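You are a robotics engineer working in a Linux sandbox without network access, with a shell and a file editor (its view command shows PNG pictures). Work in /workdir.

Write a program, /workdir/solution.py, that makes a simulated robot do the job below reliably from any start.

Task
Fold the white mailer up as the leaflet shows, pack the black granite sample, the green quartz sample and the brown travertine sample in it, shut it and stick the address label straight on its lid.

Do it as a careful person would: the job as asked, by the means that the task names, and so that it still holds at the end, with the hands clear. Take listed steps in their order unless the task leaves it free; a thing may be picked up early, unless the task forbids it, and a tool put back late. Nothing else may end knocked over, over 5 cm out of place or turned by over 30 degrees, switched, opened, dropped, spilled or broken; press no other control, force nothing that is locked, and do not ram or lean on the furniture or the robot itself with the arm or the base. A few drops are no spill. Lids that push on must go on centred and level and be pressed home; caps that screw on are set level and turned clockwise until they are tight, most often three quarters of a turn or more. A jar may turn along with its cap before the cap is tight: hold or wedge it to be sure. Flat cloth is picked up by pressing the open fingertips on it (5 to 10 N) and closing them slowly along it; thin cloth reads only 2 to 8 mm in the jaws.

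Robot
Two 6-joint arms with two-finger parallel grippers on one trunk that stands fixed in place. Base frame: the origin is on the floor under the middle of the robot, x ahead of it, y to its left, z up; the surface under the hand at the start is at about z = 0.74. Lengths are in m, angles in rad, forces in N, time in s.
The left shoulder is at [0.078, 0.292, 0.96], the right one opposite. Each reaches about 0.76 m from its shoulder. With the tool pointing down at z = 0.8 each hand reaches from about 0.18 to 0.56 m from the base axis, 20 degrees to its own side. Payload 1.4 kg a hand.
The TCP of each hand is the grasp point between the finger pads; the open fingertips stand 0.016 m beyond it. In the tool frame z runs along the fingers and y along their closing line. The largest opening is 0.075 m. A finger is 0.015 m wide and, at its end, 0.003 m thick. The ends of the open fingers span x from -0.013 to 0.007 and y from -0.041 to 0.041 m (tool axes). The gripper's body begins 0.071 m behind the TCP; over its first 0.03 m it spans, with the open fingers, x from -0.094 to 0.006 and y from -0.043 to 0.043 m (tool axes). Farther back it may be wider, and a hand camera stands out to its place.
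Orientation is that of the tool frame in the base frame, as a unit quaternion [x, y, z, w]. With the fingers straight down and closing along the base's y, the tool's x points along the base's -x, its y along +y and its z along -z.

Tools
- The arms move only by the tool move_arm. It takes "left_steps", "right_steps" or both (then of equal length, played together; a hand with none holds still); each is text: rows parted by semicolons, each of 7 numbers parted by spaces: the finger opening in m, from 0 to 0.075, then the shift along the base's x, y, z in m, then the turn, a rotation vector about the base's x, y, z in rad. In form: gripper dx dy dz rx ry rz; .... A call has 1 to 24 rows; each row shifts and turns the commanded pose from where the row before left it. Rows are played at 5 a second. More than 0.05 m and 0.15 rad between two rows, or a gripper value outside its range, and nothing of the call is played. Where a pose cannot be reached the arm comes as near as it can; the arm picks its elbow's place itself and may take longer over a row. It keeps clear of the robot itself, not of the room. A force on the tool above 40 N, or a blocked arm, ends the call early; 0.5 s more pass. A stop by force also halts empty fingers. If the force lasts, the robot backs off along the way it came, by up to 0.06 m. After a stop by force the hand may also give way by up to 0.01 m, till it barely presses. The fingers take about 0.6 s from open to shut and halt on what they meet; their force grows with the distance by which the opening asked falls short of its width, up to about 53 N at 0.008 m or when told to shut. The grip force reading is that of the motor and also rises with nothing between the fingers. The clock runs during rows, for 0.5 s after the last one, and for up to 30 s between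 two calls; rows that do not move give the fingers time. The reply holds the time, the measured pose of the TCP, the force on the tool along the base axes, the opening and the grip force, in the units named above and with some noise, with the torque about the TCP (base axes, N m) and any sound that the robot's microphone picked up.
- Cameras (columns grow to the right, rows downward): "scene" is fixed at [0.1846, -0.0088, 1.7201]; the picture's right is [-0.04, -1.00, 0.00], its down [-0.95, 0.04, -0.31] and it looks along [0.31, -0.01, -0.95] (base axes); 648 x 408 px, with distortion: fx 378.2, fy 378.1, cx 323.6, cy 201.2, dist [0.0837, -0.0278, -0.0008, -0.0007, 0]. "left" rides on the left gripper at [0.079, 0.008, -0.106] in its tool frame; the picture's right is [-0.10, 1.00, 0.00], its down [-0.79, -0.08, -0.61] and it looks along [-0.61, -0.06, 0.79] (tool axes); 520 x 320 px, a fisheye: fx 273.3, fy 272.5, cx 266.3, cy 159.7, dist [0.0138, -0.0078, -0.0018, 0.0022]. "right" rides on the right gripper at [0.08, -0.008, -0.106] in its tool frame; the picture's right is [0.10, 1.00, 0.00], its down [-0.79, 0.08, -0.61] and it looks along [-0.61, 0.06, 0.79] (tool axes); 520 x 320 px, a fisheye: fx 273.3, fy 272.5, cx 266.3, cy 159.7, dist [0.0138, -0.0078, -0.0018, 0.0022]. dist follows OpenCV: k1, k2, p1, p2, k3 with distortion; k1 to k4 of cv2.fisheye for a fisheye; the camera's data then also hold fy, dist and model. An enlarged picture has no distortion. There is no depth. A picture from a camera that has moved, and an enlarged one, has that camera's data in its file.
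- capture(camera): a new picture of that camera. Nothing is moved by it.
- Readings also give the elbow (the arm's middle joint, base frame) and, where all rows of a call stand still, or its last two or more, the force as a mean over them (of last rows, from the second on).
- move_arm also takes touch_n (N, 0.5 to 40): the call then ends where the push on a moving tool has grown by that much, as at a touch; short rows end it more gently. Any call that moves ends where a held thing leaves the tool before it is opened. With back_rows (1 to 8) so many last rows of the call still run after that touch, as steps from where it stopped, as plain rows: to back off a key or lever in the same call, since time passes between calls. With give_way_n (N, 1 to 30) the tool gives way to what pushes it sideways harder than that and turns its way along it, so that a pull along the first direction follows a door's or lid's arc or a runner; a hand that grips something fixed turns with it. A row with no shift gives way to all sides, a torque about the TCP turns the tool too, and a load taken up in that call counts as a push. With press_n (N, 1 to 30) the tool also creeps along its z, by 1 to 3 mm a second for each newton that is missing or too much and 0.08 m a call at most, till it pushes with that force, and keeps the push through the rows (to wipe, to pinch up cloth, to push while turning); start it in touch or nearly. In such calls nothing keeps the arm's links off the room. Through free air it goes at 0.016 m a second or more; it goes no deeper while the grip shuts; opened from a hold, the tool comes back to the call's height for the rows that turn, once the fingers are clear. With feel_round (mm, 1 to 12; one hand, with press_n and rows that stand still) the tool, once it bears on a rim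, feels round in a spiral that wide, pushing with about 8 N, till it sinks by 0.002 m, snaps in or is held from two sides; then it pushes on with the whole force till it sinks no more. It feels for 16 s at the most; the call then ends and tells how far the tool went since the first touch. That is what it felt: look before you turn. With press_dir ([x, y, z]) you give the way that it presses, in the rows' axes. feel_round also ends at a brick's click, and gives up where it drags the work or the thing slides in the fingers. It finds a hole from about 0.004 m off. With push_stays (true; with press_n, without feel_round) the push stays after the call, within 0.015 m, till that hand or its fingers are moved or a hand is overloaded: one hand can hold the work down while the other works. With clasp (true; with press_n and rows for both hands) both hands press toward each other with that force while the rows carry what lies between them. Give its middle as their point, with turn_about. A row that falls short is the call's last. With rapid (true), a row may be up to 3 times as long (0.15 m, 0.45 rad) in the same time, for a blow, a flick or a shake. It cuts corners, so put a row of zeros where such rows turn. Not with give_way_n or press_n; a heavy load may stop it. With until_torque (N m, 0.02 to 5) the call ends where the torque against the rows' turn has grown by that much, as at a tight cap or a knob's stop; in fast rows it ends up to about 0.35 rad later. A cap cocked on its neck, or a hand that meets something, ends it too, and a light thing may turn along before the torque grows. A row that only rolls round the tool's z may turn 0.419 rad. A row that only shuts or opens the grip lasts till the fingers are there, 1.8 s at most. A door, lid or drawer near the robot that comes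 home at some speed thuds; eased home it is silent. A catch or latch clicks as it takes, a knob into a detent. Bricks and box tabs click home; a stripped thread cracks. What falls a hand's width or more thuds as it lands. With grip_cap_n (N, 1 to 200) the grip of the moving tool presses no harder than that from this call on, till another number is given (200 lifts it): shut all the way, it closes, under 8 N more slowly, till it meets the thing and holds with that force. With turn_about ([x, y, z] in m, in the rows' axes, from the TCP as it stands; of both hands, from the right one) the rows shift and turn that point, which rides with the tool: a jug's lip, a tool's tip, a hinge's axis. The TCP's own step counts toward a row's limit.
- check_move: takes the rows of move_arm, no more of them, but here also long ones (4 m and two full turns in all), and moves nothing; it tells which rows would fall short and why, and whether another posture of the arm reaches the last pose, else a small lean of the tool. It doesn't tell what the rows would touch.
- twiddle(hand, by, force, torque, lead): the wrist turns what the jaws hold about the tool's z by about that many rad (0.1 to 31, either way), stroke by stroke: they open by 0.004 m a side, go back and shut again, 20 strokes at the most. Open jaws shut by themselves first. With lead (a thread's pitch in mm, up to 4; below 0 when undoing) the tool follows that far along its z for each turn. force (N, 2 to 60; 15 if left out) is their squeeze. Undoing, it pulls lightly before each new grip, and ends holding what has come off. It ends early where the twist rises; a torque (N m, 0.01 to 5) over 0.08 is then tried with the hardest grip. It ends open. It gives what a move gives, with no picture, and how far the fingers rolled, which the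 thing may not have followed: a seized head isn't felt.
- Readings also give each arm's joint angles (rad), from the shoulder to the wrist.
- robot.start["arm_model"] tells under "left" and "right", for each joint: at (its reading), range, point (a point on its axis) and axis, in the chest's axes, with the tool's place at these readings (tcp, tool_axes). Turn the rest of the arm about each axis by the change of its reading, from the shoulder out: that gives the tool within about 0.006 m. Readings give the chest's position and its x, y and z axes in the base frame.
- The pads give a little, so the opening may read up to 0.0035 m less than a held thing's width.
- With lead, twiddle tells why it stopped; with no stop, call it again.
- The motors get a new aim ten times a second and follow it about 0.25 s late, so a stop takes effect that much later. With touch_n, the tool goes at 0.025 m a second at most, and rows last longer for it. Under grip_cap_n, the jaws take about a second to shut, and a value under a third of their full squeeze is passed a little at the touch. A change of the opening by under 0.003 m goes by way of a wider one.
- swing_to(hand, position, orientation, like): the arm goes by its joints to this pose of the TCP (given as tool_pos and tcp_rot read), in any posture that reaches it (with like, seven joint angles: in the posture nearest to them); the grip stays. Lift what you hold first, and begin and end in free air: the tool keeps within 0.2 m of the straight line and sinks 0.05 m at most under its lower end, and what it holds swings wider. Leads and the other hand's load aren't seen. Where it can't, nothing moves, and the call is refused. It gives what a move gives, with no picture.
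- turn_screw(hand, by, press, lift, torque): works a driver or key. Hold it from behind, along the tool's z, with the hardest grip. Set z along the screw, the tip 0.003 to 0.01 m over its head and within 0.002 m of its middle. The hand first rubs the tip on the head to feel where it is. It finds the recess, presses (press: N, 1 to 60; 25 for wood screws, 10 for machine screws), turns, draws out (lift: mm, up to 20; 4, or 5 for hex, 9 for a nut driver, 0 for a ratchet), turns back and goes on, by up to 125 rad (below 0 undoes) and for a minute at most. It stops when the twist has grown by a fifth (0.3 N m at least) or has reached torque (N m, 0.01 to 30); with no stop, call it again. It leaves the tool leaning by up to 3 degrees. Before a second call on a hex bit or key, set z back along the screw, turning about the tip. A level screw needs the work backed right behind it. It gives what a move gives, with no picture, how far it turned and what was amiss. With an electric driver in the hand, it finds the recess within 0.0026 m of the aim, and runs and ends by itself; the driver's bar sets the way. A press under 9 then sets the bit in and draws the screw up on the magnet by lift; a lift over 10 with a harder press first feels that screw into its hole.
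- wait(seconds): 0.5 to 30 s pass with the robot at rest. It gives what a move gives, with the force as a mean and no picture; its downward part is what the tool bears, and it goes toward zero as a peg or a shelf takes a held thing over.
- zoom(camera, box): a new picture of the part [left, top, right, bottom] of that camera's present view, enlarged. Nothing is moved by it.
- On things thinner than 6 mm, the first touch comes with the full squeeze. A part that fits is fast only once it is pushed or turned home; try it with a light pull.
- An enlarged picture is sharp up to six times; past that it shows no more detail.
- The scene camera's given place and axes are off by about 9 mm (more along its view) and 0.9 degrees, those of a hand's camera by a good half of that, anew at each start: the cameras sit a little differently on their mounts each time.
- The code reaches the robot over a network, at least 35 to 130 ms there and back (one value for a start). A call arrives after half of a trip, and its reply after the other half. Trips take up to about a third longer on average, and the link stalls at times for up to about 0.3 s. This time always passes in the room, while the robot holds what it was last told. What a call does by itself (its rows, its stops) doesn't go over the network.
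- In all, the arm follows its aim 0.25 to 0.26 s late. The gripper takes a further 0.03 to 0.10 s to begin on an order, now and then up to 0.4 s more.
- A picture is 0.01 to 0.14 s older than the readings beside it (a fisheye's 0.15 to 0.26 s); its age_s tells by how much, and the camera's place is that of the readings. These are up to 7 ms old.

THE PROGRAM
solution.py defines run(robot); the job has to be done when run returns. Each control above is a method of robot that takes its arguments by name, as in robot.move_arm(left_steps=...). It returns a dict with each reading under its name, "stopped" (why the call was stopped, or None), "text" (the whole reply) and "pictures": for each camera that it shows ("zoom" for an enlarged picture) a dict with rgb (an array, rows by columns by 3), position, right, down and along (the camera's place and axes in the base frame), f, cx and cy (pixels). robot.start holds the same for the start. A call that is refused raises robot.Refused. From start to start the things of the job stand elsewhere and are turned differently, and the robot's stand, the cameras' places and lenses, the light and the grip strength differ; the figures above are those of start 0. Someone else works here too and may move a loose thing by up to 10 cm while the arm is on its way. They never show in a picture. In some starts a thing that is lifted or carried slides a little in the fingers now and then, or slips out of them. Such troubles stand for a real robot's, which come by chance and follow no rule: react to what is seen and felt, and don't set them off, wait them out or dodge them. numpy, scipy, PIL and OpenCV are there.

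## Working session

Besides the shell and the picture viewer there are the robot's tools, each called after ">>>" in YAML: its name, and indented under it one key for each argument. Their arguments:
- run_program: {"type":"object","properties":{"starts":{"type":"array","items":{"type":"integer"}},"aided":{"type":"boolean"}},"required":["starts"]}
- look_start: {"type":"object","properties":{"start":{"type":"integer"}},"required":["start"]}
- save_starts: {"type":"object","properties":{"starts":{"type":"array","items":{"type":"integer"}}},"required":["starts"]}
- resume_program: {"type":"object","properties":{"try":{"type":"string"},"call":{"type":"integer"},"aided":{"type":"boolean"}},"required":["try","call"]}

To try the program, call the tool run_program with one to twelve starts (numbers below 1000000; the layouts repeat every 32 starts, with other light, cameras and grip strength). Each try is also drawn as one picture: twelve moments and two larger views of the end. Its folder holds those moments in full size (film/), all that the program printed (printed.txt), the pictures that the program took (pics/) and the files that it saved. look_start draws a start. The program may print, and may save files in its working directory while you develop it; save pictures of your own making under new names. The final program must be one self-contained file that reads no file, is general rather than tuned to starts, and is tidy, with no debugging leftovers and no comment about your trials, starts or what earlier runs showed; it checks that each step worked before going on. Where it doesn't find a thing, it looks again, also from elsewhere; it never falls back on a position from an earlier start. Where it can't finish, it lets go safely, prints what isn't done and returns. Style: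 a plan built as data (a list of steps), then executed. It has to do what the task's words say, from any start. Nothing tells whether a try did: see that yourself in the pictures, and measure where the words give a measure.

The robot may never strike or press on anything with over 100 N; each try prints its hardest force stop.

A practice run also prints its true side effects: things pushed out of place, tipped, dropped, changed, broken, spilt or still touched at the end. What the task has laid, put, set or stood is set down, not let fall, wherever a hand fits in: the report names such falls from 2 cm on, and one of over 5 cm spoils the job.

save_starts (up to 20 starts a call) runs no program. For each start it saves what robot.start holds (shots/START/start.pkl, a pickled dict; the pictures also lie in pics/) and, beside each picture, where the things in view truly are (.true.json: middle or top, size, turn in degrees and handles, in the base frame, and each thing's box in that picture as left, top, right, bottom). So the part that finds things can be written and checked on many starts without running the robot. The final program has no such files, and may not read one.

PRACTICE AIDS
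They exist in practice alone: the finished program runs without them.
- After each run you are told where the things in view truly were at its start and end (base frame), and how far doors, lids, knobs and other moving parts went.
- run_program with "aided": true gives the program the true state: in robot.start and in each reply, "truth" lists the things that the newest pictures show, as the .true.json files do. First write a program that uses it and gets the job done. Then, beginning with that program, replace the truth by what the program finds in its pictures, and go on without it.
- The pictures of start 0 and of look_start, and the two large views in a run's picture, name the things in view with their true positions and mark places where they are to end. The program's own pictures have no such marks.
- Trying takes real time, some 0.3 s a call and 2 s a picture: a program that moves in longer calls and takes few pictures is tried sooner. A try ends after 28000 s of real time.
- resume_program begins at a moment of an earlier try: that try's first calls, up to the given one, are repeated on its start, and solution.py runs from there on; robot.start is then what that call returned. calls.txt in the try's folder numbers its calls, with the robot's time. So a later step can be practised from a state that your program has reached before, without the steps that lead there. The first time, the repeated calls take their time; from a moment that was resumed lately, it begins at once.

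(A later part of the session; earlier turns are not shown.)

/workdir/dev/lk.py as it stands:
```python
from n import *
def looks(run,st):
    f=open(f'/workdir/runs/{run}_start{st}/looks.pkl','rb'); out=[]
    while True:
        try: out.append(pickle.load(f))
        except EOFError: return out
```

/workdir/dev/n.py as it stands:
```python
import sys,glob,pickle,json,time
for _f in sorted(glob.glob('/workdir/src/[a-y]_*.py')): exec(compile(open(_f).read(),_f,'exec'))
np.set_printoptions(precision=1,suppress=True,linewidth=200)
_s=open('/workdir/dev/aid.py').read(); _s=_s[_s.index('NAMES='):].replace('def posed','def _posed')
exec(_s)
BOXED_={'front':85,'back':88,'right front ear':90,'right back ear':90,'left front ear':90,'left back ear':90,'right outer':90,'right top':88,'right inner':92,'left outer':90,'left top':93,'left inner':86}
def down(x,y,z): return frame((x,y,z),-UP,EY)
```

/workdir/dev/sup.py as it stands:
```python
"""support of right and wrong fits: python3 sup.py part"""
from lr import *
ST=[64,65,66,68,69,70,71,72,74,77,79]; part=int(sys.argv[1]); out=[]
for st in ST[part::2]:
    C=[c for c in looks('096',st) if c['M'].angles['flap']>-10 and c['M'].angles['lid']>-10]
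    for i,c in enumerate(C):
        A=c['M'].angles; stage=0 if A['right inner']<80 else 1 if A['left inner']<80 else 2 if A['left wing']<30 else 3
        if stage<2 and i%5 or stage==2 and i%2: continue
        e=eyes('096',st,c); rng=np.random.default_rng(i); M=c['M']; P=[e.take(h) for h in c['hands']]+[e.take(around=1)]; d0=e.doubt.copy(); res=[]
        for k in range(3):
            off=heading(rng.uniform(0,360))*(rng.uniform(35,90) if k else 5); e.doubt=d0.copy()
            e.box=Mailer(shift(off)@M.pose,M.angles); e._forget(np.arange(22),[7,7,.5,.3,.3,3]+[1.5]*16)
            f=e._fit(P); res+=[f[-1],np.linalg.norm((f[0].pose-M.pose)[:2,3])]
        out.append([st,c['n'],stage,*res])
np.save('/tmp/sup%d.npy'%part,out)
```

```bash
cd /workdir; cat src/i_fold.py
```

```text
# ---------------------------------------------------------------- folding the walls

DRAG, UPRIGHT = 11, 86.5
PUSHED = np.array([(u, 0, 0) for u in np.arange(-220, 221, 40)] + [(0, v, 0) for v in np.arange(-100, 281, 38)]
                  + [(u, v, 0) for u in (-100, -50, 50, 100) for v in (-90, 90, 180)]) + UP * CARD / 2


def bear_down(job, hand, T, force):
    """Sets a fingertip down at a pose from above, and presses."""
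    job.arms.go(hand, up(12, T))
    job.arms.settle({hand: up(12, T)})
    require(job.arms.touch(hand, 30), "the %s hand does not find the mailer" % hand)
    job.arms.press(hand, force)


def slide_once(job, goal):
    """Draws the flat blank toward a pose under a fingertip of each hand."""
    arms, room = job.arms, Room(raised(job.things()), floor=0)
    tips = moved(np.array([blend(job.box.pose, goal, share) for share in np.linspace(0, 1, 5)]), PUSHED)
    poses, ease = {}, {}
    for hand in SIDE:
        poses[hand] = np.tile(lying(0, 0, -90) @ sided(hand, tool((0, 0, 0), 20, -18, 20)), tips.shape[:2] + (1, 1))
        poses[hand][..., :3, 3] = tips
        free = room.clearance(balls_at(hand, joints_for(hand, poses[hand])[0], 0)).min(-1)
        ease[hand] = np.min([arms.spare(hand, poses[hand]), free, job.table.room(tips) - 10], (0, 1))
    between_hands = (tips[:, :, None, 1] - tips[:, None, :, 1]).min(0)
    score = np.minimum(np.minimum(ease[L][:, None], ease[R]), np.minimum(12, (between_hands - 90) / 6)) + np.minimum(between_hands, 260) / 100
    if score.max() < 4:
        return False
    paths = {hand: poses[hand][:, i] for hand, i in zip(SIDE, np.unravel_index(score.argmax(), score.shape))}
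    before = job.box.pose
    for hand in SIDE:
        job.travel(hand, up(50, paths[hand][0]), 0)
    job.look(L, R, creep=0)
    if apart(before, job.box.pose) < 12:
        for hand in SIDE:
            bear_down(job, hand, paths[hand][0], DRAG - 5)
        for _ in range(4):
            steps = [blend(job.box.pose, goal, share) @ inverse(job.box.pose) for share in (0.25, 0.5, 0.75, 1)]
            tips = {hand: arms.pose(hand)[:3, 3] for hand in SIDE}
            outward = max(unit(apply(steps[-1], tip) - tip)[:2] @ unit((tip - SHOULDER[hand])[:2]) for hand, tip in tips.items()) > 0.3
            paths = {hand: [shift(apply(step, tip) - tip) @ arms.aim[hand] for step in steps] for hand, tip in tips.items()}
            if min(room.clearance(balls_at(hand, joints_for(hand, paths[hand][-1])[0], 0)).min() for hand in SIDE) < -3:
                break
            try:
                arms.move(paths, step=5 if outward else 10, press_n=DRAG - 5 * outward, press_dir=[0, 0, -1], push_stays=True)
            except Trouble:
                break
            finally:
                job.eyes.expect_pose(blend(job.box.pose, goal, 0.7), 8 + apart(job.box.pose, goal) / 4, 5)
            job.look(creep=0)
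            if apart(job.box.pose, goal) < 10:
                break
        eased = {hand: shift((arms.pose(hand) - arms.aim[hand])[:3, 3] * (1, 1, 0)) @ arms.aim[hand] for hand in SIDE}
        arms.move({hand: [up(20, eased[hand]), up(80, eased[hand])] for hand in SIDE})
        job.look(L, R, creep=0)
    return True


def slide_blank(job):
    """Brings the flat blank to where a hand can get under its side."""
    for goal in job.slide:
        for _ in range(3):
            if apart(job.box.pose, goal) > (18 if goal is job.slide[-1] else 30):
                most = min(1, 50 / (1e-6 + abs(between(job.box.pose, goal)[5])))
                require(any(slide_once(job, blend(job.box.pose, goal, most * share)) for share in (1, 0.6, 0.3)), "the blank cannot be slid")


def hold_base(job, hand, others):
    """Bears down on the base with a fingertip, clear of the given poses of the other hand."""
    if job.holder == (hand, "base"):
        return
    job.release()
    holds = job.on(hand, BASE_HOLDS)
    balls = balls_at(hand, joints_for(hand, holds)[0], 0)
    taken = balls_at(OTHER[hand], joints_for(OTHER[hand], job.on(OTHER[hand], others))[0], SCOOP_GAP)
    free = np.min([Room(raised(job.things()), other, floor=0).clearance(balls).min(1) for other in taken], 0)
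    spare = np.minimum(job.arms.spare(hand, holds), job.arms.spare(hand, up(100, holds)))
    best = BASE_HOLDS[np.argmax(np.minimum(spare, free) + (spare + free) / 20)]
    if Room(NOTHING, job.arms.balls(OTHER[hand]), floor=0).clearance(balls_at(hand, joints_for(hand, job.on(hand, up(70, best)))[0], 0)).min() < 40:
        job.travel(OTHER[hand], job.on(OTHER[hand], scoop(-14, 110)))
    job.approach(hand, up(70, best), 0)
    bear_down(job, hand, job.on(hand, best), 18)
    job.holder = (hand, "base")


def get_under(job, hand, then):
    """Works a finger under the end of a flat side chain, and goes on through some more poses."""
    arms = job.arms
    for lower in (0, 2, -2, 4):
        job.approach(hand, scoop(-14, 60), SCOOP_GAP)
        beside = job.on(hand, scoop(-14, 0))
        arms.go(hand, up(12, beside))
        arms.settle({hand: up(12, beside)})
        level = (arms.pose(hand) - beside)[2, 3] if arms.touch(hand, 18, 6) else lower
        arms.go(hand, *up(level, job.on(hand, SCOOP_UP)), step=6)
        arms.go(hand, *up(level, job.on(hand, SCOOP_UNDER[:2])), step=14)
        if SIDE[hand] * job.box.pose[:3, 0] @ (arms.pose(hand) - arms.aim[hand])[:3, 3] > 4:
            return arms.go(hand, *up(level, job.on(hand, SCOOP_UNDER[2:] + then)), step=14)
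    raise Trouble("the %s hand does not get under the card" % hand)


def take_up(job):
    """Grips the blank by a side chain and lifts it."""
    arms, hand = job.arms, job.carrier
    hold_base(job, OTHER[hand], SCOOP_UP + SCOOP_UNDER)
    get_under(job, hand, SCOOP_GRIP)
    arms.go(hand, job.on(hand, chain_grip()), gap=25, step=10)
    arms.grip(hand, 1, 5, "the side of the blank")
    job.rest(OTHER[hand])
    arms.carrying, job.put_down = hand, lambda: (job.rest(OTHER[hand]), set_down(job))
    arms.lift(hand, 290, step=20)


def carry(job, T):
    """Takes the hanging blank through the air by the arm's joints, high enough for its far end."""
    hand = job.carrier
    way = arm_at(hand, np.linspace(*joints_for(hand, np.array([job.arms.aim[hand], T]))[0], 7)[1:])[0]
    lowest = [hanging(job.box, hand, pose).points()[:, 2].min() for pose in way]
    job.arms.go(hand, *[within_reach(hand, up(max(0, TABLE + 40 - low), pose)) for pose, low in zip(way, lowest)], step=16)


def fold_front(job):
    """Folds the front wall in the air: one hand turns the wall and the other the blank."""
    arms, hand, other = job.arms, job.carrier, OTHER[job.carrier]

    def stage(share):
        grip = job.places["twist"] @ carried(hand, twist(share))
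        box = hanging(job.box.bent({"front": max(135 * share, job.box.angles["front"])}), hand, grip)
        return box, {hand: grip, other: placed(box, other, front_grip(facing(box, other)))}

    def through(shares):
        arms.move({one: [stage(share)[1][one] for share in shares] for one in SIDE}, step=20)

    box, poses = stage(job.box.angles["front"] / 135)
    carry(job, poses[hand])
    arms.settle({hand: poses[hand]})
    arms.travel(other, behind(70, poses[other]), np.vstack([box.points(), job.table.points()]), WIDE)
    box = job.eyes.look_aloft([hanging(job.box, hand, arms.pose(hand), give) for give in (1, 1.3, 1.6, 2)], other)
    T = placed(box, other, front_grip(facing(box, other)))
    arms.settle({other: behind(70, T)})
    arms.go(other, T)
    arms.grip(other, 1, 5, "the front wall")
    arms.go(other, poses[other], step=15)
    through(np.linspace(max(0, job.box.angles["front"] / 135), 1, 11)[1:])
    arms.wait(10)
    through((0.9, 0.8, 0.7, 0.63))
    arms.carrying = None
    arms.jaws(other, 40)
    arms.back_off(other, 70)
    arms.carrying = hand
    job.eyes.expect({"front": STANDING["front"]}, or_as_before=True)
    arms.travel(other, REST[other], np.vstack([hanging(job.box, hand, arms.pose(hand)).points(), job.table.points()]))


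def fold_back(job):
    """Folds the back wall against the table by tipping the base over it."""
    arms, hand = job.arms, job.carrier
    there, back = (job.places["topple"] @ carried(hand, poses) for poses in (TOPPLE, RIGHTING))
    carry(job, there[0])
    arms.settle({hand: there[0]})
    arms.go(hand, *there[1:], step=20)
    arms.wait(15)
    arms.go(hand, *back, step=20)
    job.eyes.expect({"back": STANDING["back"]}, or_as_before=True)


def set_down(job):
    """Lays the blank where its sides are to be folded, or back where it lay if it is still flat."""
    arms, hand = job.arms, job.carrier
    place = job.places["sides" if job.box.angles["back"] > 45 else "start"]
    T = placed(Mailer(place), hand, chain_grip())
    carry(job, within_reach(hand, up(250, T)))
    arms.go(hand, *[within_reach(hand, up(height, T)) for height in (250, 170, 90, 10)], step=18)
    arms.settle({hand: T})
    arms.carrying = None
    arms.go(hand, *[shift(place[:3, 0] * SIDE[hand] * out) @ T for out in (4, 8, 55)], gap=44, step=8)
    arms.go(hand, within_reach(hand, up(90, arms.aim[hand])))
    job.eyes.expect({hand + " " + name: 0 for name in CHAIN}, 3)
    job.eyes.expect_pose(place, 12, 5)
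    job.look(hand)


def fold_ends(job):
    """Folds the front and the back wall up."""
    take_up(job)
    if job.box.angles["front"] < 60:
        fold_front(job)
    if job.box.angles["back"] < 45:
        fold_back(job)
    set_down(job)
    require(job.box.angles["front"] > 60 and job.box.angles["back"] > 45, "a wall has not stayed up")


def fold_ear(job, hand, end):
    """Pushes an ear in, well past square, so that it stays there."""
    arms, ear = job.arms, "%s %s ear" % (hand, end)
    if job.box.angles[ear] > 62:
        return
    hold_base(job, OTHER[hand], [ear_push(job.seen_by(hand), wall, angle) for wall in EAR_LEANS for angle in (75, 145)] + [chain_push(100)])
    now = max(job.box.angles[ear], 0)
    job.approach(hand, up(30, behind(70, ear_push(job.seen_by(hand), end, now, 28))), 0)
    box = job.seen_by(hand)
    start = job.on(hand, ear_push(box, end, now, 28))
    arms.go(hand, up(8, start))
    arms.settle({hand: start})
    job.bending = {ear: 80}
    arms.go(hand, *job.on(hand, [ear_push(box, end, angle) for angle in np.linspace(now, 145, 8)]), step=12)
    arms.wait(7)
    arms.go(hand, *job.on(hand, [ear_push(box, end, angle) for angle in (115, 90, 65, 50)]), step=15)
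    arms.go(hand, job.on(hand, up(30, behind(70, ear_push(box, end, 45, 12)))))
    job.eyes.expect({end: job.box.angles[end]}, 5)
    job.check_bend(hand)
    require(job.box.angles[ear] > 62, "the %s has not stayed in" % ear)


def hold_side(job, hand):
    """Grips a finished side and bears down on it."""
    if job.holder == (hand, "side"):
        return
    job.release()
    job.approach(hand, behind(75, SIDE_SEAT), 26)
    job.arms.go(hand, job.on(hand, SIDE_SEAT), step=15)
    job.arms.jaws(hand, 11)
    job.arms.touch(hand, 30)
    job.arms.press(hand, 16)
    job.arms.grip(hand, 5, 12, "the side")
    job.holder = (hand, "side")


def spread_ears(job, hand):
    """Pushes both ears of the second side in again, once the first side keeps their walls upright."""
    arms, ears = job.arms, ["%s %s ear" % (hand, end) for end in EAR_LEANS]
    if job.box.angles[hand + " outer"] > 25:
        return
    hold_side(job, OTHER[hand])
    job.approach(hand, up(60, ears_spread(50)[0]), 28)
    for angles, pause in (((50, 70, 90, 105, 120, 135, 150, 160), 6), ((150, 135, 120, 105, 90, 70), 0.5)):
        poses, gaps = zip(*map(ears_spread, angles))
        arms.go(hand, *job.on(hand, poses), gap=gaps, step=8)
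        arms.wait(pause)
    arms.lift(hand, 70)
    job.eyes.expect(dict.fromkeys(ears, 90), 6)


def raise_side(job, hand):
    """Lifts a side chain and creases it at the base."""
    arms, outer = job.arms, hand + " outer"
    if job.box.angles[outer] > 25:
        return
    if OTHER[hand] in job.locked:
        hold_side(job, OTHER[hand])
    else:
        hold_base(job, OTHER[hand], SCOOP_UNDER + [chain_push(100)])
    get_under(job, hand, [scoop(35, 35, 50, 0, 0, 6)])
    job.bending = {outer: 46}
    arms.go(hand, *job.on(hand, [chain_push(angle) for angle in (30, 45, 60, 75, 90 if job.locked else 100)]), step=15)
    arms.wait(4)
    arms.go(hand, *job.on(hand, [chain_push(angle) for angle in (80, 60, 40)]), step=15)
    arms.back_off(hand, 60)
    job.check_bend(hand)
    require(job.box.angles[outer] > 25, "the %s side has not stayed up" % hand)


def lean_on_ear(job, hand):
    """Straddles both ears of a side and bears on the front one with the palm, so that the front wall goes with the hand."""
    arms = job.arms
    job.release()
    job.approach(hand, brace(job.box.angles["front"], 86, 75), 36)
    front = job.box.angles["front"]
    arms.go(hand, job.on(hand, brace(front, 86, 15)), step=15)
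    arms.settle({hand: job.on(hand, brace(front, 86, 13))})
    job.holder = (hand, "loose")
    require(arms.touch(hand, 35), "the %s hand does not find the front ear" % hand)
    arms.press(hand, 10, job.box.pose[:3, :3] @ (-3 * SIDE[hand], max(0, 74 - front), 0))
    job.eyes.expect({"front": 84, hand + " front ear": 88}, 5)


def brace_walls(job, hand):
    """Sets the front and the back wall nearly upright and holds them so by this hand's two ears."""
    arms, other = job.arms, OTHER[hand]

    def off(end):
        return UPRIGHT - job.box.angles[end]

    lean_on_ear(job, hand)
    for _ in range(3):
        job.approach(other, up(60, ear_grip(job.box.angles["back"], 84)), 32)
        told, lag = job.box.angles["back"], 2.5
        arms.go(other, job.on(other, ear_grip(told, (job.box.angles[other + " back ear"] + 90) / 2)), step=12)
        arms.go(other, *[job.on(other, ear_grip(told))] * 4, gap=0, grip_cap_n=200)
        require(1 < arms.opening(other) < 5, "the %s hand has missed the back ear" % other)
        for _ in range(5):
            if abs(off("front")) > 1.3:
                arms.press(hand, 10, job.box.pose[:3, 1] * off("front") * 1.1)
            if abs(off("back")) > 1.3:
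                angles = np.linspace(told, min(told + off("back") + lag, 100), 4)[1:]
                arms.go(other, *job.on(other, [ear_grip(angle) for angle in angles]), step=6)
                told, lag = angles[-1], 0
            job.eyes.expect({**dict.fromkeys(ENDS, UPRIGHT), other + " back ear": 90, other + " front ear": 87}, 3)
            job.look(slide=3)
            if max(abs(off(end)) for end in ENDS) < 1.8:
                break
        arms.jaws(hand, 0)
        arms.jaws(other, 22)
        arms.go(other, behind(30, arms.aim[other]), up(60, behind(50, arms.aim[other])))
        job.eyes.expect({hand + " back ear": 90, other + " back ear": 86}, 3)
        job.look(other, slide=3)
        if max(abs(off(end)) for end in ENDS) < 3.5:
            return
        arms.go(hand, *[arms.aim[hand]] * 3, gap=36)
        arms.press(hand, 10)
        job.eyes.expect({"back": 66}, 6, or_as_before=True)
    raise Trouble("the walls do not stay upright")


def rolled(job, hand):
    return min(job.box.angles[hand + " outer"], job.box.angles[hand + " inner"]) > 80


def roll_side(job, hand):
    """Rolls a side chain over the ears and curls it down inside them."""
    arms = job.arms
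    if job.locked:
        hold_side(job, OTHER[hand])
    else:
        brace_walls(job, OTHER[hand])
    job.approach(hand, behind(70, ROLL_OUTSIDE), WIDE)
    arms.go(hand, job.on(hand, ROLL_OUTSIDE))
    arms.settle({hand: job.on(hand, ROLL_OUTSIDE)})
    job.bending = {hand + " outer": 65, hand + " top": 55, hand + " inner": 60}
    arms.go(hand, *job.on(hand, ROLL_OVER), step=12)
    for T, gap in zip(job.on(hand, ROLL_DOWN), CURL_GAPS):
        arms.go(hand, T, gap=gap, step=8, grip_cap_n=25)


def lock_side(job, hand):
    """Squeezes a rolled side flat, so that its tabs are over their slots, then eases the grip and bears down till they click."""
    arms = job.arms
    if rolled(job, hand):
        job.approach(hand, behind(75, SIDE_SEAT), 30)
    else:
        roll_side(job, hand)
    arms.heard = ""
    arms.go(hand, job.on(hand, shift(-5, 0, 0) @ SIDE_SEAT), step=10)
    arms.go(hand, *[job.on(hand, SIDE_SEAT)] * 2, gap=14, grip_cap_n=200)
    for first, ease in ((True, 7), (False, 4), (False, 12), (False, 7)):
        arms.grip(hand, 5, 12, "the side")
        job.bending = {}
        job.eyes.expect({hand + " outer": 90, hand + " top": 70, hand + " inner": 109, **{hand + " %s ear" % end: 90 for end in ENDS}}, 2)
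        arms.jaws(hand, 0, grip_cap_n=ease)
        if first:
            arms.touch(hand, 30, 10)
        arms.press(hand, 18)
        if "click" in arms.heard:
            break
        arms.jaws(hand, 16)
    else:
        raise Trouble("the %s side has not clicked home" % hand)
    job.eyes.fix({hand + " outer": 90, hand + " top": 88, hand + " inner": 92, **{hand + " %s ear" % end: 90 for end in ENDS}})
    job.eyes.loose.update(dict.fromkeys(ENDS, 0.4))
    job.locked.append(hand)
    arms.grip(hand, 5, 12, "the side")
    job.release()
    job.holder = (hand, "side")
```

```bash
cd /workdir; cat src/j_lid.py
```

```text
# ---------------------------------------------------------------- the lid and the label

def move_box(job, goal):
    """Slides the folded box to a pose by one of its sides."""
    arms = job.arms
    for _ in range(3):
        if apart(job.box.pose, goal) < 14:
            return
        ends = np.array([job.box.pose, goal])
        hand = max(SIDE, key=lambda one: arms.spare(one, ends @ sided(one, SIDE_GRIP)).min() - 20 * SIDE[one] * np.sign(goal[1, 3]))
        job.rest(OTHER[hand])
        job.approach(hand, behind(65, SIDE_GRIP), 26)
        arms.go(hand, job.on(hand, SIDE_GRIP), step=15)
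        arms.settle({hand: job.on(hand, SIDE_GRIP)})
        arms.grip(hand, 5, 12, "the side")
        arms.follow({hand: [goal @ sided(hand, SIDE_GRIP)]}, slack=10, step=12)
        arms.jaws(hand, 26)
        arms.back_off(hand, 65)
        job.eyes.expect_pose(goal, 6, 3)
        job.look(hand)


def place_box(job):
    """Brings the box to where both hands can work its lid."""
    job.release()
    job.look()
    if job.box.angles["lid"] > 15:
        return
    job.tucker = max(SIDE, key=lambda hand: shutting(hand).best(job, shutting_place(hand)[None], apart(job.box.pose, shutting_place(hand)) / 50)[1])
    move_box(job, shutting_place(job.tucker))


def crease_flap(job):
    """Bends the tuck flap once, so that it folds at its crease later."""
    arms, hand = job.arms, job.tucker
    if job.box.angles["flap"] > 20:
        return
    job.rest(OTHER[hand])
    job.approach(hand, behind(60, flap_grip(job.seen_by(hand), 0)), 30)
    box = job.seen_by(hand)
    arms.go(hand, job.on(hand, flap_grip(box, 0)))
    arms.grip(hand, 1, 5, "the flap")
    job.bending = {"flap": 32}
    arms.go(hand, *up(-2, job.on(hand, [flap_grip(box, angle) for angle in (10, 20, 30, 40, 50, 58, 66)])), step=12)
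    arms.wait(4)
    arms.go(hand, *job.on(hand, [flap_grip(box, angle) for angle in (55, 45, 35)]), step=12)
    arms.jaws(hand, 30)
    arms.back_off(hand, 60)
    job.check_bend(hand)
    require(job.box.angles["flap"] > 15, "the flap has not taken its crease")


def start_wings(job):
    """Folds both wings in and tips the lid till they are within the sides."""
    arms, slants = job.arms, dict(zip((job.tucker, OTHER[job.tucker]), WING_SLANTS))
    if job.box.angles["lid"] > 35:
        return

    def grip(hand, wing, lid):
        return wing_grip(job.seen_by(hand), wing, lid, slants[hand])

    def now(hand):
        return grip(hand, job.box.angles[hand + " wing"], job.box.angles["lid"])

    for hand in slants:
        job.approach(hand, behind(65, now(hand)), 30, without=["flap"] * int(job.box.angles["flap"] > 45))
    arms.move({hand: [job.on(hand, now(hand))] for hand in SIDE}, step=12)
    arms.move({hand: [arms.aim[hand]] * 3 for hand in SIDE}, dict.fromkeys(SIDE, 0), grip_cap_n=200)
    require(all(1 < arms.opening(hand) < 5 for hand in SIDE), "a hand has missed its wing")
    lid = job.box.angles["lid"]
    job.bending = {"lid": 25, "left wing": 70, "right wing": 70}
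    arms.move({hand: up(-4, job.on(hand, [grip(hand, wing, lid) for wing in np.linspace(job.box.angles[hand + " wing"], 94, 7)[1:]]))
               for hand in SIDE}, step=12)
    arms.move({hand: up(-4, job.on(hand, [grip(hand, 94, angle) for angle in np.linspace(lid, 40, 6)[1:]])) for hand in SIDE}, step=12)
    arms.wait(3)
    job.eyes.expect({"lid": 39, "left wing": 90, "right wing": 90}, 3)
    job.look(slide=10, tilt=1.5, least=0.3)


def at_lid(job, angle, behind=6):
    return job.on(OTHER[job.tucker], lid_push(job.seen_by(OTHER[job.tucker]), angle, behind))


def steady_lid(job):
    """Lets the wings go one by one, with a fingertip behind the lid before the second."""
    arms, hand, other = job.arms, job.tucker, OTHER[job.tucker]
    arms.jaws(other, 20)
    arms.back_off(other, 45)
    job.approach(other, lid_push(job.seen_by(other), job.box.angles["lid"], 24), 0, tilt=1.5, least=0.3)
    job.holder = (other, "loose")
    arms.follow({other: [at_lid(job, job.box.angles["lid"])]}, slack=6)
    arms.jaws(hand, 20)
    arms.back_off(hand, 42)


def fold_flap(job):
    """Folds the flap well past square, so that it stays bent."""
    arms, hand, other = job.arms, job.tucker, OTHER[job.tucker]
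    if job.box.angles["flap"] > 58:
        return
    job.approach(hand, up(22, flap_fold(job.seen_by(hand), job.box.angles["lid"], job.box.angles["flap"])), 0, tilt=1)
    lid = job.box.angles["lid"]
    for flaps, pause in (((50, 66, 80, 94, 106, 118), 3), ((104, 90, 76, 60), 0.5)):
        lids = np.maximum(lid, np.interp(flaps, (50, 106), (39, 42)))
        arms.follow({hand: job.on(hand, [flap_fold(job.seen_by(hand), *angles) for angles in zip(lids, flaps)]),
                     other: [at_lid(job, angle) for angle in lids]}, slack=35, step=6)
        arms.wait(pause)
    arms.go(hand, up(15, behind(20, arms.aim[hand])))
    job.eyes.expect({"lid": max(lid, 41)}, 3)
    job.bending = {"flap": 68}
    job.check_bend(hand)
    require(job.box.angles["flap"] > 50, "the flap has not stayed bent")


def tuck_flap(job):
    """One fingertip closes the lid while the other holds the flap back, till it is in behind the front wall."""
    arms, hand, other = job.arms, job.tucker, OTHER[job.tucker]

    def through(lids, flaps, behind=3):
        pushes = [flap_push(job.seen_by(hand), *angles, behind) for angles in zip(lids, flaps)]
        return arms.follow({hand: job.on(hand, pushes), other: [at_lid(job, angle) for angle in lids]}, slack=32, step=6)

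    if job.box.angles["lid"] > 60:
        return
    job.approach(hand, flap_push(job.seen_by(hand), job.box.angles["lid"], job.box.angles["flap"], 28), 0)
    lid = max(job.box.angles["lid"], 42)
    job.bending = {"flap": 72, "lid": 45}
    require(through([lid] * 4, np.linspace(job.box.angles["flap"], 116, 4)) < 8, "the flap does not give way")
    require(through(np.linspace(lid, 66, 6)[1:], np.linspace(116, 112, 5)) < 9, "the lid does not close")
    job.bending = {"flap": 98, "lid": 66}
    arms.follow({hand: [behind(distance, arms.pose(hand)) for distance in (20, 40)]}, slack=32)
    job.eyes.expect(job.bending, 5)


def press_lid(job):
    """Pushes the lid home."""
    arms, hand = job.arms, OTHER[job.tucker]
    job.bending = {"lid": 92}
    arms.follow({hand: [at_lid(job, angle) for angle in (72, 78, 85) if angle > job.box.angles["lid"] or angle == 85]}, slack=12, step=6)
    arms.touch(hand, 25, 9)
    arms.press(hand, 14)
    arms.wait(8)
    arms.lift(hand, 60, step=6)
    job.holder = (None, None)
    job.eyes.expect({"flap": 88}, 3)
    job.rest(job.tucker)
    job.check_bend(hand, slide=10)
    require(job.box.angles["back"] + job.box.angles["lid"] > 174, "the lid has not stayed shut")


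def take_label(job):
    """Peels the label off its feeder by the end that stands out."""
    arms, table = job.arms, job.table

    def ease(pinch):
        hand, *way = pinch
        poses = [table.label @ label_pinch(height, 15, *way) for height in (0, 80)]
        poses = np.array([behind(45, poses[0])] + poses + [job.box.pose @ ON_LID @ label_pinch(height, 22, *way) for height in (55, 10)])
        free = Room(job.things(without=["label"]), floor=TABLE - 5).clearance(balls_at(hand, joints_for(hand, poses)[0], 20))
        return min(arms.spare(hand, poses).min(), free[:, FINGERS:].min(), 10) - abs(way[1]) / 10

    if job.pinch:
        return
    job.rest(L, R)
    job.look()
    require(table.see_label(), "the label is not in sight")
    hand, *way = max(((hand, flip, slant) for hand in SIDE for flip in (1, -1) for slant in range(-45, 46, 15)), key=ease)
    T = table.label @ label_pinch(0, 15, *way)
    job.travel(hand, behind(45, T), 30)
    require(not table.label_gone(), "the label has been moved")
    arms.settle({hand: behind(45, T)})
    arms.follow({hand: [T]}, slack=8)
    arms.jaws(hand, 10)
    arms.jaws(hand, 0, grip_cap_n=200)
    job.pinch = (hand, *way)
    peeling = ((-27, 7), (-26, 15), (-24, 25), (-20, 45), (-20, 80))
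    arms.go(hand, *[table.label @ label_pinch(height, 15, *way, along) for along, height in peeling], step=6)


def lay_label(job):
    """Lays the label straight on the lid, where the other hand holds it while the fingers let go."""
    arms, (hand, flip, slant), other = job.arms, job.pinch, OTHER[job.pinch[0]]
    if job.table.label is None:
        return
    job.rest(other)
    job.approach(hand, sided(hand, ON_LID @ label_pinch(55, 22, flip, slant, -31)), 0, without=["label"], bulk=25, least=0.25)
    askew = job.table.label_turn(arms.pose(hand) @ inverse(label_pinch(0, 0, flip, slant)))
    if askew is None and not job.table.label_gone():
        job.pinch = None
        raise Trouble("the label has stayed on its feeder")
    lid = job.box.pose @ ON_LID
    arms.follow({hand: [lid @ label_pinch(height, 22, flip, slant - (askew or 0), -30) for height in (55, 38, 28, 18, 9)]}, slack=6)
    job.travel(other, up(30, lid @ sided(other, dab(0, 24))), 30)
    bear_down(job, other, lid @ sided(other, dab(0, 24)), 8)
    arms.jaws(hand, 10)
    job.table.label = None
    arms.go(hand, shift(-35 * unit(arms.aim[hand][:3, 2] * (1, 1, 0))) @ arms.aim[hand], step=3)
    arms.go(hand, up(45, behind(12, arms.aim[hand])))
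    arms.lift(other, 40)


def smooth_label(job):
    """Dabs the label down all over, and makes sure that it lies straight on a lid that is shut."""
    hand = OTHER[job.pinch[0]]
    job.rest(OTHER[hand])
    job.approach(hand, shift(SIDE[hand] * ON_LID[0, 3], 0, 124) @ dab(0, 8), 30, least=0.25)
    for u, v in ((0, 8), (0, -8), (0, -22), (17, -20), (17, 20), (-17, 20), (-17, -20)):
        bear_down(job, hand, job.box.pose @ ON_LID @ sided(hand, dab(u, v)), 8)
        job.arms.lift(hand, 14)
    job.arms.lift(hand, 50)
    job.rest(L, R)
    job.look(least=0.25)
    require(job.box.angles["back"] + job.box.angles["lid"] > 174, "the lid has not stayed shut")
    askew = job.table.label_turn(job.box.pose @ ON_LID)
    require(askew is not None and abs(askew) < 6, "the label does not lie straight on the lid")
```

```bash
cd /workdir; ls runs | tail -14; grep TROUBLE runs/097_start*/log.txt | cut -c1-230; cat dev/bx.py; cat dev/lr.py; cat dev/sup.sh
```

```text
096_start77
096_start79
097_start100
097_start102
097_start103
097_start104
097_start105
097_start107
097_start108
097_start109
097_start110
097_start96
097_start97
097_start99
runs/097_start100/log.txt:[637 991s] TROUBLE the mailer is not in sight take_label:167 look:54 require:11
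runs/097_start102/log.txt:[85 138s] TROUBLE a finger comes down on the brown travertine sample clear_stones:160 park_stone:117 pick_stone:67
runs/097_start102/log.txt:[395 724s] TROUBLE the right hand has missed the black granite sample pack_stone:184 pick_stone:69 grip:295
runs/097_start102/log.txt:[424 760s] TROUBLE the right hand cannot take a pose pack_stone:186 approach:60 travel:42 travel:264
runs/097_start102/log.txt:[442 784s] TROUBLE the right hand cannot take a pose pack_stone:186 approach:60 travel:42 travel:264
runs/097_start103/log.txt:[440 750s] TROUBLE the mailer is not in sight place_box:32 move_box:22 look:54 require:11
runs/097_start103/log.txt:[520 868s] TROUBLE the mailer is not in sight fold_flap:113 check_bend:70 look:54 require:11
runs/097_start103/log.txt:[572 948s] TROUBLE the mailer is not in sight press_lid:149 check_bend:70 look:54 require:11
runs/097_start105/log.txt:[340 550s] TROUBLE the right side has not clicked home lock_side:361
runs/097_start105/log.txt:[359 572s] TROUBLE the right hand cannot take a pose lock_side:343 approach:60 travel:42 travel:264
runs/097_start105/log.txt:[364 580s] TROUBLE the right hand cannot take a pose lock_side:343 approach:60 travel:42 travel:264
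runs/097_start107/log.txt:[276 422s] TROUBLE the left front ear has not stayed in fold_ear:216 require:11
runs/097_start107/log.txt:[514 837s] TROUBLE a finger comes down on the green quartz sample pack_stone:184 pick_stone:67
runs/097_start108/log.txt:[350 609s] TROUBLE the left hand has missed the green quartz sample pack_stone:184 pick_stone:69 grip:295
runs/097_start109/log.txt:[78 119s] TROUBLE the left hand has missed the black granite sample clear_stones:160 park_stone:117 pick_stone:69 grip:295
runs/097_start109/log.txt:[507 820s] TROUBLE the left hand has no free way pack_stone:186 approach:60 travel:42 travel:267 route:152
runs/097_start110/log.txt:[66 95s] TROUBLE the left hand has missed the black granite sample clear_stones:160 park_stone:117 pick_stone:69 grip:295
runs/097_start110/log.txt:[342 596s] TROUBLE the left hand has missed the side lock_side:350 grip:295
runs/097_start110/log.txt:[369 641s] TROUBLE stopped in row 4 (left hand): the force on the tool passed its limit at 40 N (the readings are from after the  lock_side:345 roll_side:336 go:251 move:63 move:226
runs/097_start110/log.txt:[393 680s] TROUBLE stopped in row 3 (left hand): the force on the tool passed its limit at 42 N (the readings are from after the  lock_side:345 roll_side:336 go:251 move:63 move:226
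runs/097_start96/log.txt:[413 710s] TROUBLE the mailer is not in sight start_wings:79 look:54 require:11
runs/097_start96/log.txt:[429 734s] TROUBLE the mailer is not in sight start_wings:68 approach:61 look:54 require:11
runs/097_start96/log.txt:[446 751s] TROUBLE the mailer is not in sight start_wings:68 approach:61 look:54 require:11
runs/097_start97/log.txt:[344 604s] TROUBLE stopped in row 3 (left hand): the held thing left the tool; the commanded pose is now the measured one pack_stone:184 pick_stone:71 go:251 move:63 move:226
runs/097_start97/log.txt:[398 682s] TROUBLE the left hand has missed the brown travertine sample pack_stone:183 park_stone:117 pick_stone:69 grip:295
runs/097_start97/log.txt:[403 689s] TROUBLE the brown travertine sample cannot be gripped pack_stone:184 pick_stone:48 require:11
runs/097_start97/log.txt:[406 689s] TROUBLE the brown travertine sample cannot be gripped pack_stone:184 pick_stone:48 require:11
"""bx.py run start from to : compact trace with hand positions in the true box frame"""
import sys,re,numpy as np
run,st,a,b=sys.argv[1:5]; B=None; last=''; pend=[]
def nums(s): return [float(x) for x in s.split()]
for l in open(f'/workdir/runs/{run}_start{st}/log.txt'):
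    m=re.match(r'\[(\d+) (\d+)s\] (.*)',l)
    if not m: continue
    n=int(m[1]); t=m[3]; show=int(a)<=n<=int(b)
    h=re.match(r'\s+([LR]) \((.*?)\) d \((.*?)\) F \((.*?)\) g(.*)',t); T=re.match(r'\s+T\s+\((.*?)\) \((.*?)\) ?(.*)',t)
    if h: pend.append(h); continue
    if T:
        p=np.array(nums(T[1])); e=nums(T[2]); y=np.radians(e[0]); Rm=np.array([[np.cos(y),np.sin(y),0],[-np.sin(y),np.cos(y),0],[0,0,1]]); f=lambda v:' '.join('%d'%round(x) for x in v)
        s=' '.join('%s(%s) d(%s) F(%s) g%s'%(h[1],f(Rm@(np.array(nums(h[2]))-[p[0],p[1],741.5])),f(np.r_[Rm@nums(h[3])[:3],np.linalg.norm(nums(h[3])[3:])]),f(Rm@nums(h[4])),h[5].replace('.0','')) for h in pend); pend=[]
        cur=dict(x.rstrip('?').split('=') for x in T[3].split()); cur['P']=T[1]+' '+T[2]
        if show:
            ch=[k+'='+v for k,v in cur.items() if not last or (k=='P' and np.abs(np.array(nums(v))-nums(last['P'])).max()>1.5) or (k!='P' and abs(float(v)-float(last.get(k,0)))>1.5)]
            print(n,s,'|',*ch); last={**cur,**({k:last[k] for k in cur if k in last and k+'='+cur[k] not in ch} if last else {})}
    elif show and not t.startswith('ck'): print(n,re.sub(r'\) [a-zA-Z=0-9 -]+\| err',') err',t)[:150])
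"""replay of recorded looks: from lr import *"""
from n import *
import os,re as _re
from lk import looks
def shot(f):
    d=json.load(open(f[:-4]+'.json')); d['rgb']=cv2.imread(f)[...,::-1].copy(); return d
_files={}
def files(run,st):
    if (run,st) not in _files:
        d=f'/workdir/runs/{run}_start{st}'; pics=sorted((f for f in glob.glob(d+'/pics/*.png') if not os.path.basename(f).startswith('000')),key=lambda f:int(os.path.basename(f).split('_')[0]))
        calls=[int(l.split()[0]) for l in open(d+'/calls.txt') if l.split()[-1] in('capture','zoom')]
        assert len(calls)==len(pics),(len(calls),len(pics)); _files[run,st]=dict(zip(calls,pics))
    return _files[run,st]
class FakeArms:
    def __init__(s,b): s.b=b
    def balls(s,h): return s.b[h]
    def correct(s,*a): pass
def eyes(run,st,c):
    e=Eyes.__new__(Eyes); e.arms=FakeArms(c['balls']); e.box=c['box']; e.errors=c['errors'].copy(); e.doubt=c['doubt'].astype(float); e.doubt=(e.doubt+e.doubt.T)/2+1e-6*np.eye(64); e.changed=dict(c['changed']); e.mount=c['mount']; e.pictures=[]
    F=[files(run,st)[k] for k in range(c['n0']+1,c['n']+1)]
    def take(camera='scene',around=None):
        want='zoom' if around is not None else camera; f=[x for x in F if x.endswith(want+'.png')]
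        if not f: raise KeyError(want)
        p=Picture(shot(f[0]),camera); p.file=f[0]; p.pose=e.camera_pose(p,e.errors)
        for h in SIDE: p.blot(h,c['balls'][h])
        return p
    e.take=take
    if not any(x.endswith('scene.png') for x in F): e.search_round=lambda *y:None
    return e
def overlay(e,P,box,scale=2):
    ims=[]
    for p in P:
        im=cv2.resize(p.shot['rgb'][...,::-1],None,fx=scale,fy=scale,interpolation=cv2.INTER_CUBIC).copy()
        pts,px,nr,sl,plain,names=e._edges(p,box); w=1+1.3*np.linalg.norm(sl,axis=1)
        if len(px):
            off,st=p.edges_near(px,nr,3*w,plain); lk=(st*np.exp(-.5*(off/w[:,None])**2)).max(1)
            for q,n,pl,l in zip(px,nr,plain,lk):
                c=((0,200,0) if l>.3 else (0,0,255)) if pl else ((255,200,0) if l>.3 else (255,0,255)); a=tuple(int(x) for x in (q+.5)*scale)
                cv2.circle(im,a,1,c,-1); cv2.line(im,a,tuple(int(x) for x in (q+.5)*scale+4*n),c,1)
        ims.append(im)
    h=max(i.shape[0] for i in ims); return np.hstack([np.pad(i,((0,h-i.shape[0]),(0,0),(0,0))) for i in ims])
def stack(rows,out='/tmp/v.png'):
    w=max(r.shape[1] for r in rows); cv2.imwrite(out,np.vstack([np.pad(r,((0,0),(0,w-r.shape[1]),(0,0))) for r in rows]))
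def truefit(e,c):
    """fit from the true state"""
    M=c['M']; e.box=Mailer(M.pose,M.angles); e._forget(np.arange(22),[5,5,.5,.3,.3,2]+[.3]*16); e.changed={}
    P=[e.take(h) for h in c['hands']]+[e.take(around=1)]; return P,e._fit(P)
if __name__=='__main__':
    rows=[]
    for a in sys.argv[2:]:
        st,n=map(int,a.split(':')); c=[c for c in looks(sys.argv[1],st) if c['n']==n][0]; e=eyes(sys.argv[1],st,c)
        P,f=truefit(e,c); print(a,'%.2f'%f[-1],f1(between(c['M'].pose,f[0].pose),1)); rows.append(overlay(e,P,f[0]))
    stack(rows)
OMP_NUM_THREADS=1 python3 sup.py 0 & OMP_NUM_THREADS=1 python3 sup.py 1; wait
python3 - <<'E'
import numpy as np
np.set_printoptions(precision=2,suppress=True,linewidth=160)
D=np.vstack([np.load('/tmp/sup%d.npy'%i) for i in (0,1)])
for s in range(4):
    d=D[D[:,2]==s]; w=np.vstack([d[:,5:7],d[:,7:9]]); w=w[w[:,1]>18]
    print(s,len(d),'right',np.percentile(d[:,3],[0,10,50,90]),'err',np.percentile(d[:,4],[50,90,100]),'wrong',len(w),np.percentile(w[:,0],[50,90,100]),'worst',['%d:%d'%tuple(r[:2]) for r in d[np.argsort(d[:,3])[:3]]])
E
```

```bash
cd /workdir; python3 dev/bx.py 097 110 330 346; sed -n '336,343p' runs/097_start110/calls.txt | cut -c1-400
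```

```text
330 look l 0.66  (382 -45 -87) err (-8 -3 -1)  0.4s
331 L(-288 -35 106) d(-1 0 0 0) F(-1 2 -1) g75 | front=85 back=86 flap=2 LO=44 LBE=87 LFE=93 RO=90 RT=91 RI=90 RBE=90 RFE=90 P=382 -45 742 -87 0 0
332 L(-254 -13 52) d(1 -3 2 0) F(0 -2 1) g75 |
333 L(-256 -10 50) d(0 0 0 0) F(0 -2 1) g75 |
334 L(-57 -10 66) d(-3 3 0 1) F(0 0 3) g75 | LO=90 LT=77 LI=12 LBE=90
335 L(-58 -9 50) d(0 4 0 1) F(-3 -2 2) g75 | LT=94 LI=14
336 L(-56 -8 38) d(5 5 1 1) F(-1 -1 2) g58.4 | LI=30 LFE=89
337 L(-59 -8 34) d(4 4 3 3) F(-1 -1 2) g43.7 | LI=44
338 L(-66 -8 26) d(3 5 2 2) F(2 1 2) g31.7 | LI=60
339 L(-70 -8 26) d(1 4 3 2) F(-2 -2 2) g27.6 | LI=67
340 L(-70 -6 24) d(0 0 0 0) F(-1 -2 1) g24.4 | LI=69
341 L(-70 -7 24) d(0 0 0 0) F(-2 -1 5) g20.9 | LT=88 LI=78
342 L(-70 -7 24) d(0 0 0 0) F(-3 -2 6) g19.8 | LT=84 LI=83
342 TROUBLE the left hand has missed the side lock_side:350 grip:295
342 L(-70 -7 24) d(0 0 0 0) F(-3 -2 6) g19.8 R(82 -6 10) d(0 1 2 0) F(2 0 4) g8.5 |
344 L(-71 -8 26) d(0 1 1 0) F(-1 -2 1) g34 | LT=73 LI=88
345 L(-72 -17 104) d(-1 1 -3 1) F(-2 0 -1) g34 | LT=55 LI=54 LBE=87
346 R(78 -5 12) d(-1 0 0 0) F(-1 0 3) g22.5 | LO=50 P=382 -47 745 -87 -0 2
336 588.6 s move_arm
337 589.8 s move_arm
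338 591.3 s move_arm
339 592.6 s move_arm
340 594.2 s move_arm
341 595.0 s move_arm
342 596.1 s move_arm
343 596.2 s capture
```

```bash
cd /workdir; grep -E '^\[(338|339|340|341|342) ' runs/097_start110/log.txt | cut -c1-220; grep ' ck ' runs/097_start110/log.txt | tail -3
```

```text
[338 591s]     L (371 21 768) d (5 -3 2 -2 -1 1) F (1 -2 2) g31.7
[338 591s]   T  (382 -45 742) (-87 0 0) front=85? back=86? flap=2? LO=89 LT=95 LI=60 LBE=89 LFE=89 RO=90 RT=91 RI=90 RBE=90 RFE=90
[339 593s]     L (370 24 767) d (4 -1 3 -2 -1 1) F (-2 2 2) g27.6
[339 593s]   T  (382 -45 742) (-87 0 0) front=85? back=86? flap=2? LO=89 LT=95 LI=67 LBE=89 LFE=89 RO=90 RT=91 RI=90 RBE=90 RFE=90
[340 594s]     L (372 25 766) d (0 0 0 0 -0 0) F (-2 1 1) g24.4
[340 594s]   T  (382 -45 742) (-87 0 0) front=85? back=86? flap=2? LO=89 LT=95 LI=69 LBE=89 LFE=89 RO=90 RT=91 RI=90 RBE=90 RFE=90
[341 595s]     L (372 25 766) d (0 0 0 0 0 -0) F (-1 2 5) g20.9
[341 595s]   T  (383 -45 742) (-87 0 0) front=85? back=86? flap=2? LO=89 LT=88 LI=78 LBE=89 LFE=89 RO=90 RT=91 RI=90 RBE=90 RFE=90
[342 596s]     L (372 25 766) d (0 -0 0 -0 -0 -0) F (-2 3 6) g19.8
[342 596s]   T  (383 -45 742) (-87 0 0) front=85? back=86? flap=2? LO=90 LT=84 LI=83 LBE=90 LFE=90 RO=90 RT=91 RI=90 RBE=90 RFE=90
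[342 596s] TROUBLE the left hand has missed the side lock_side:350 grip:295
[342 596s]     L (372 25 766) d (0 -0 0 -0 -0 -0) F (-2 3 6) g19.8
[342 596s]     R (381 -127 752) d (1 -0 2 -0 -0 -0) F (0 -2 4) g8.5
[342 596s]   T  (383 -45 742) (-87 0 0) front=85? back=86? flap=2? LO=90 LT=84 LI=83 LBE=90 LFE=90 RO=90 RT=91 RI=90 RBE=90 RFE=90
[298 515s] ck 60
[310 539s] ck 61
[327 575s] ck 62
```

```bash
cd /workdir/dev; grep -E 'look|==' ../runs/097_start96/log.txt | tail -22 | cut -c1-250; python3 lr.py 097 96:413 103:520 103:572
```

```text
[382 660s] look r 0.68  (415 -64 -89) front=84 back=86 LO=90 LT=80 LI=100 LBE=90 LFE=90 RO=90 RT=90 RI=90 RBE=89 RFE=89 | err (8 -7 -1) front:-2? LT:+8? LI:-8? 0.3s
[393 680s] look r 0.66  (413 -64 -89) front=84 back=86 flap=34 LO=90 LT=80 LI=100 LBE=90 LFE=90 RO=90 RT=90 RI=90 RBE=89 RFE=89 | err (8 -7 -1) front:-2? LT:+8? LI:-8? 1.5s
[394 683s] == 102 start_wings cpu60 wall1606
[397 685s] look r 0.58  (413 -64 -88) front=84 back=86 flap=34 LO=90 LT=80 LI=100 LBE=90 LFE=90 RO=90 RT=90 RI=90 RBE=89 RFE=89 | err (8 -7 -1) front:-2? LT:+8? LI:-8? 0.4s
[401 690s] look l 0.66  (413 -64 -89) front=84 back=86 flap=34 LO=90 LT=80 LI=100 LBE=90 LFE=90 RO=90 RT=90 RI=90 RBE=89 RFE=89 | err (9 -7 -1) front:-3? LT:+8 LI:-8 0.3s
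[413 710s] look  0.28 FAILED (417 -53 -91) front=84 back=86 lid=4 flap=31 LO=90 LT=80 LI=100 LBE=89 LFE=90 LW=98 RO=90 RT=90 RI=90 RBE=89 RFE=89 RW=89 | err (5 -18 2) front:-3? lid:+36? flap:+5? LT:+8 LI:-8 LW:-8 1.8s
[413 710s] TROUBLE the mailer is not in sight start_wings:79 look:54 require:11
[421 729s] look  0.56  (421 -57 -93) front=84 back=86 lid=21 flap=29 LO=90 LT=80 LI=100 LBE=89 LFE=89 LW=81 RO=90 RT=90 RI=90 RBE=89 RFE=89 RW=80 | err (3 -6 0) front:-3 LT:+8? LI:-8? 1.5s
[421 729s] == 100 place_box cpu66 wall1718
[422 729s] look  0.56  (421 -57 -93) front=84 back=86 lid=21 flap=29 LO=90 LT=80 LI=100 LBE=89 LFE=89 LW=81 RO=90 RT=90 RI=90 RBE=89 RFE=89 RW=80 | err (2 -6 -0) front:-4 LT:+8? LI:-8? 0.2s
[422 729s] == 101 crease_flap cpu66 wall1720
[422 729s] == 102 start_wings cpu66 wall1720
[429 734s] look r 0.37 FAILED (421 -57 -94) front=84 back=86 lid=21 flap=29 LO=90 LT=80 LI=100 LBE=89 LFE=89 LW=81 RO=90 RT=90 RI=90 RBE=89 RFE=89 RW=80 | err (2 -6 0) front:-4 LT:+8 LI:-8? 2.6s
[429 734s] TROUBLE the mailer is not in sight start_wings:68 approach:61 look:54 require:11
[432 740s] look  0.60  (421 -57 -93) front=84 back=86 lid=21 flap=29 LO=90 LT=80 LI=100 LBE=89 LFE=89 LW=81 RO=90 RT=90 RI=90 RBE=89 RFE=89 RW=80 | err (8 -7 -0) front:-2 LT:+8? LI:-8? 0.2s
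[432 740s] == 100 place_box cpu69 wall1743
[433 740s] look  0.60  (421 -57 -93) front=84 back=86 lid=21 flap=29 LO=90 LT=80 LI=100 LBE=89 LFE=89 LW=81 RO=90 RT=90 RI=90 RBE=89 RFE=89 RW=80 | err (8 -7 -1) front:-2 LT:+8? LI:-8? 0.2s
[433 740s] == 101 crease_flap cpu69 wall1744
[433 740s] == 102 start_wings cpu69 wall1744
[438 744s] look r 0.40  (421 -57 -94) front=84 back=86 lid=21 flap=29 LO=90 LT=80 LI=100 LBE=89 LFE=89 LW=81 RO=90 RT=90 RI=90 RBE=89 RFE=89 RW=80 | err (8 -7 -0) front:-2 back:-2 LT:+8 LI:-8? 0.9s
[446 751s] look l 0.37 FAILED (421 -57 -94) front=84 back=86 lid=21 flap=29 LO=90 LT=80 LI=100 LBE=89 LFE=89 LW=81 RO=90 RT=90 RI=90 RBE=89 RFE=89 RW=80 | err (8 -7 -0) front:-2 back:-2? LT:+8 LI:-8 2.5s
[446 751s] TROUBLE the mailer is not in sight start_wings:68 approach:61 look:54 require:11
96:413 0.16 (7.9 1.1 0.0 -0.0 0.4 -0.9)
103:520 0.21 (-3.4 -2.3 -0.0 -0.0 -0.0 -0.6)
103:572 0.30 (-3.0 -3.2 0.1 -0.1 -0.0 0.3)
```

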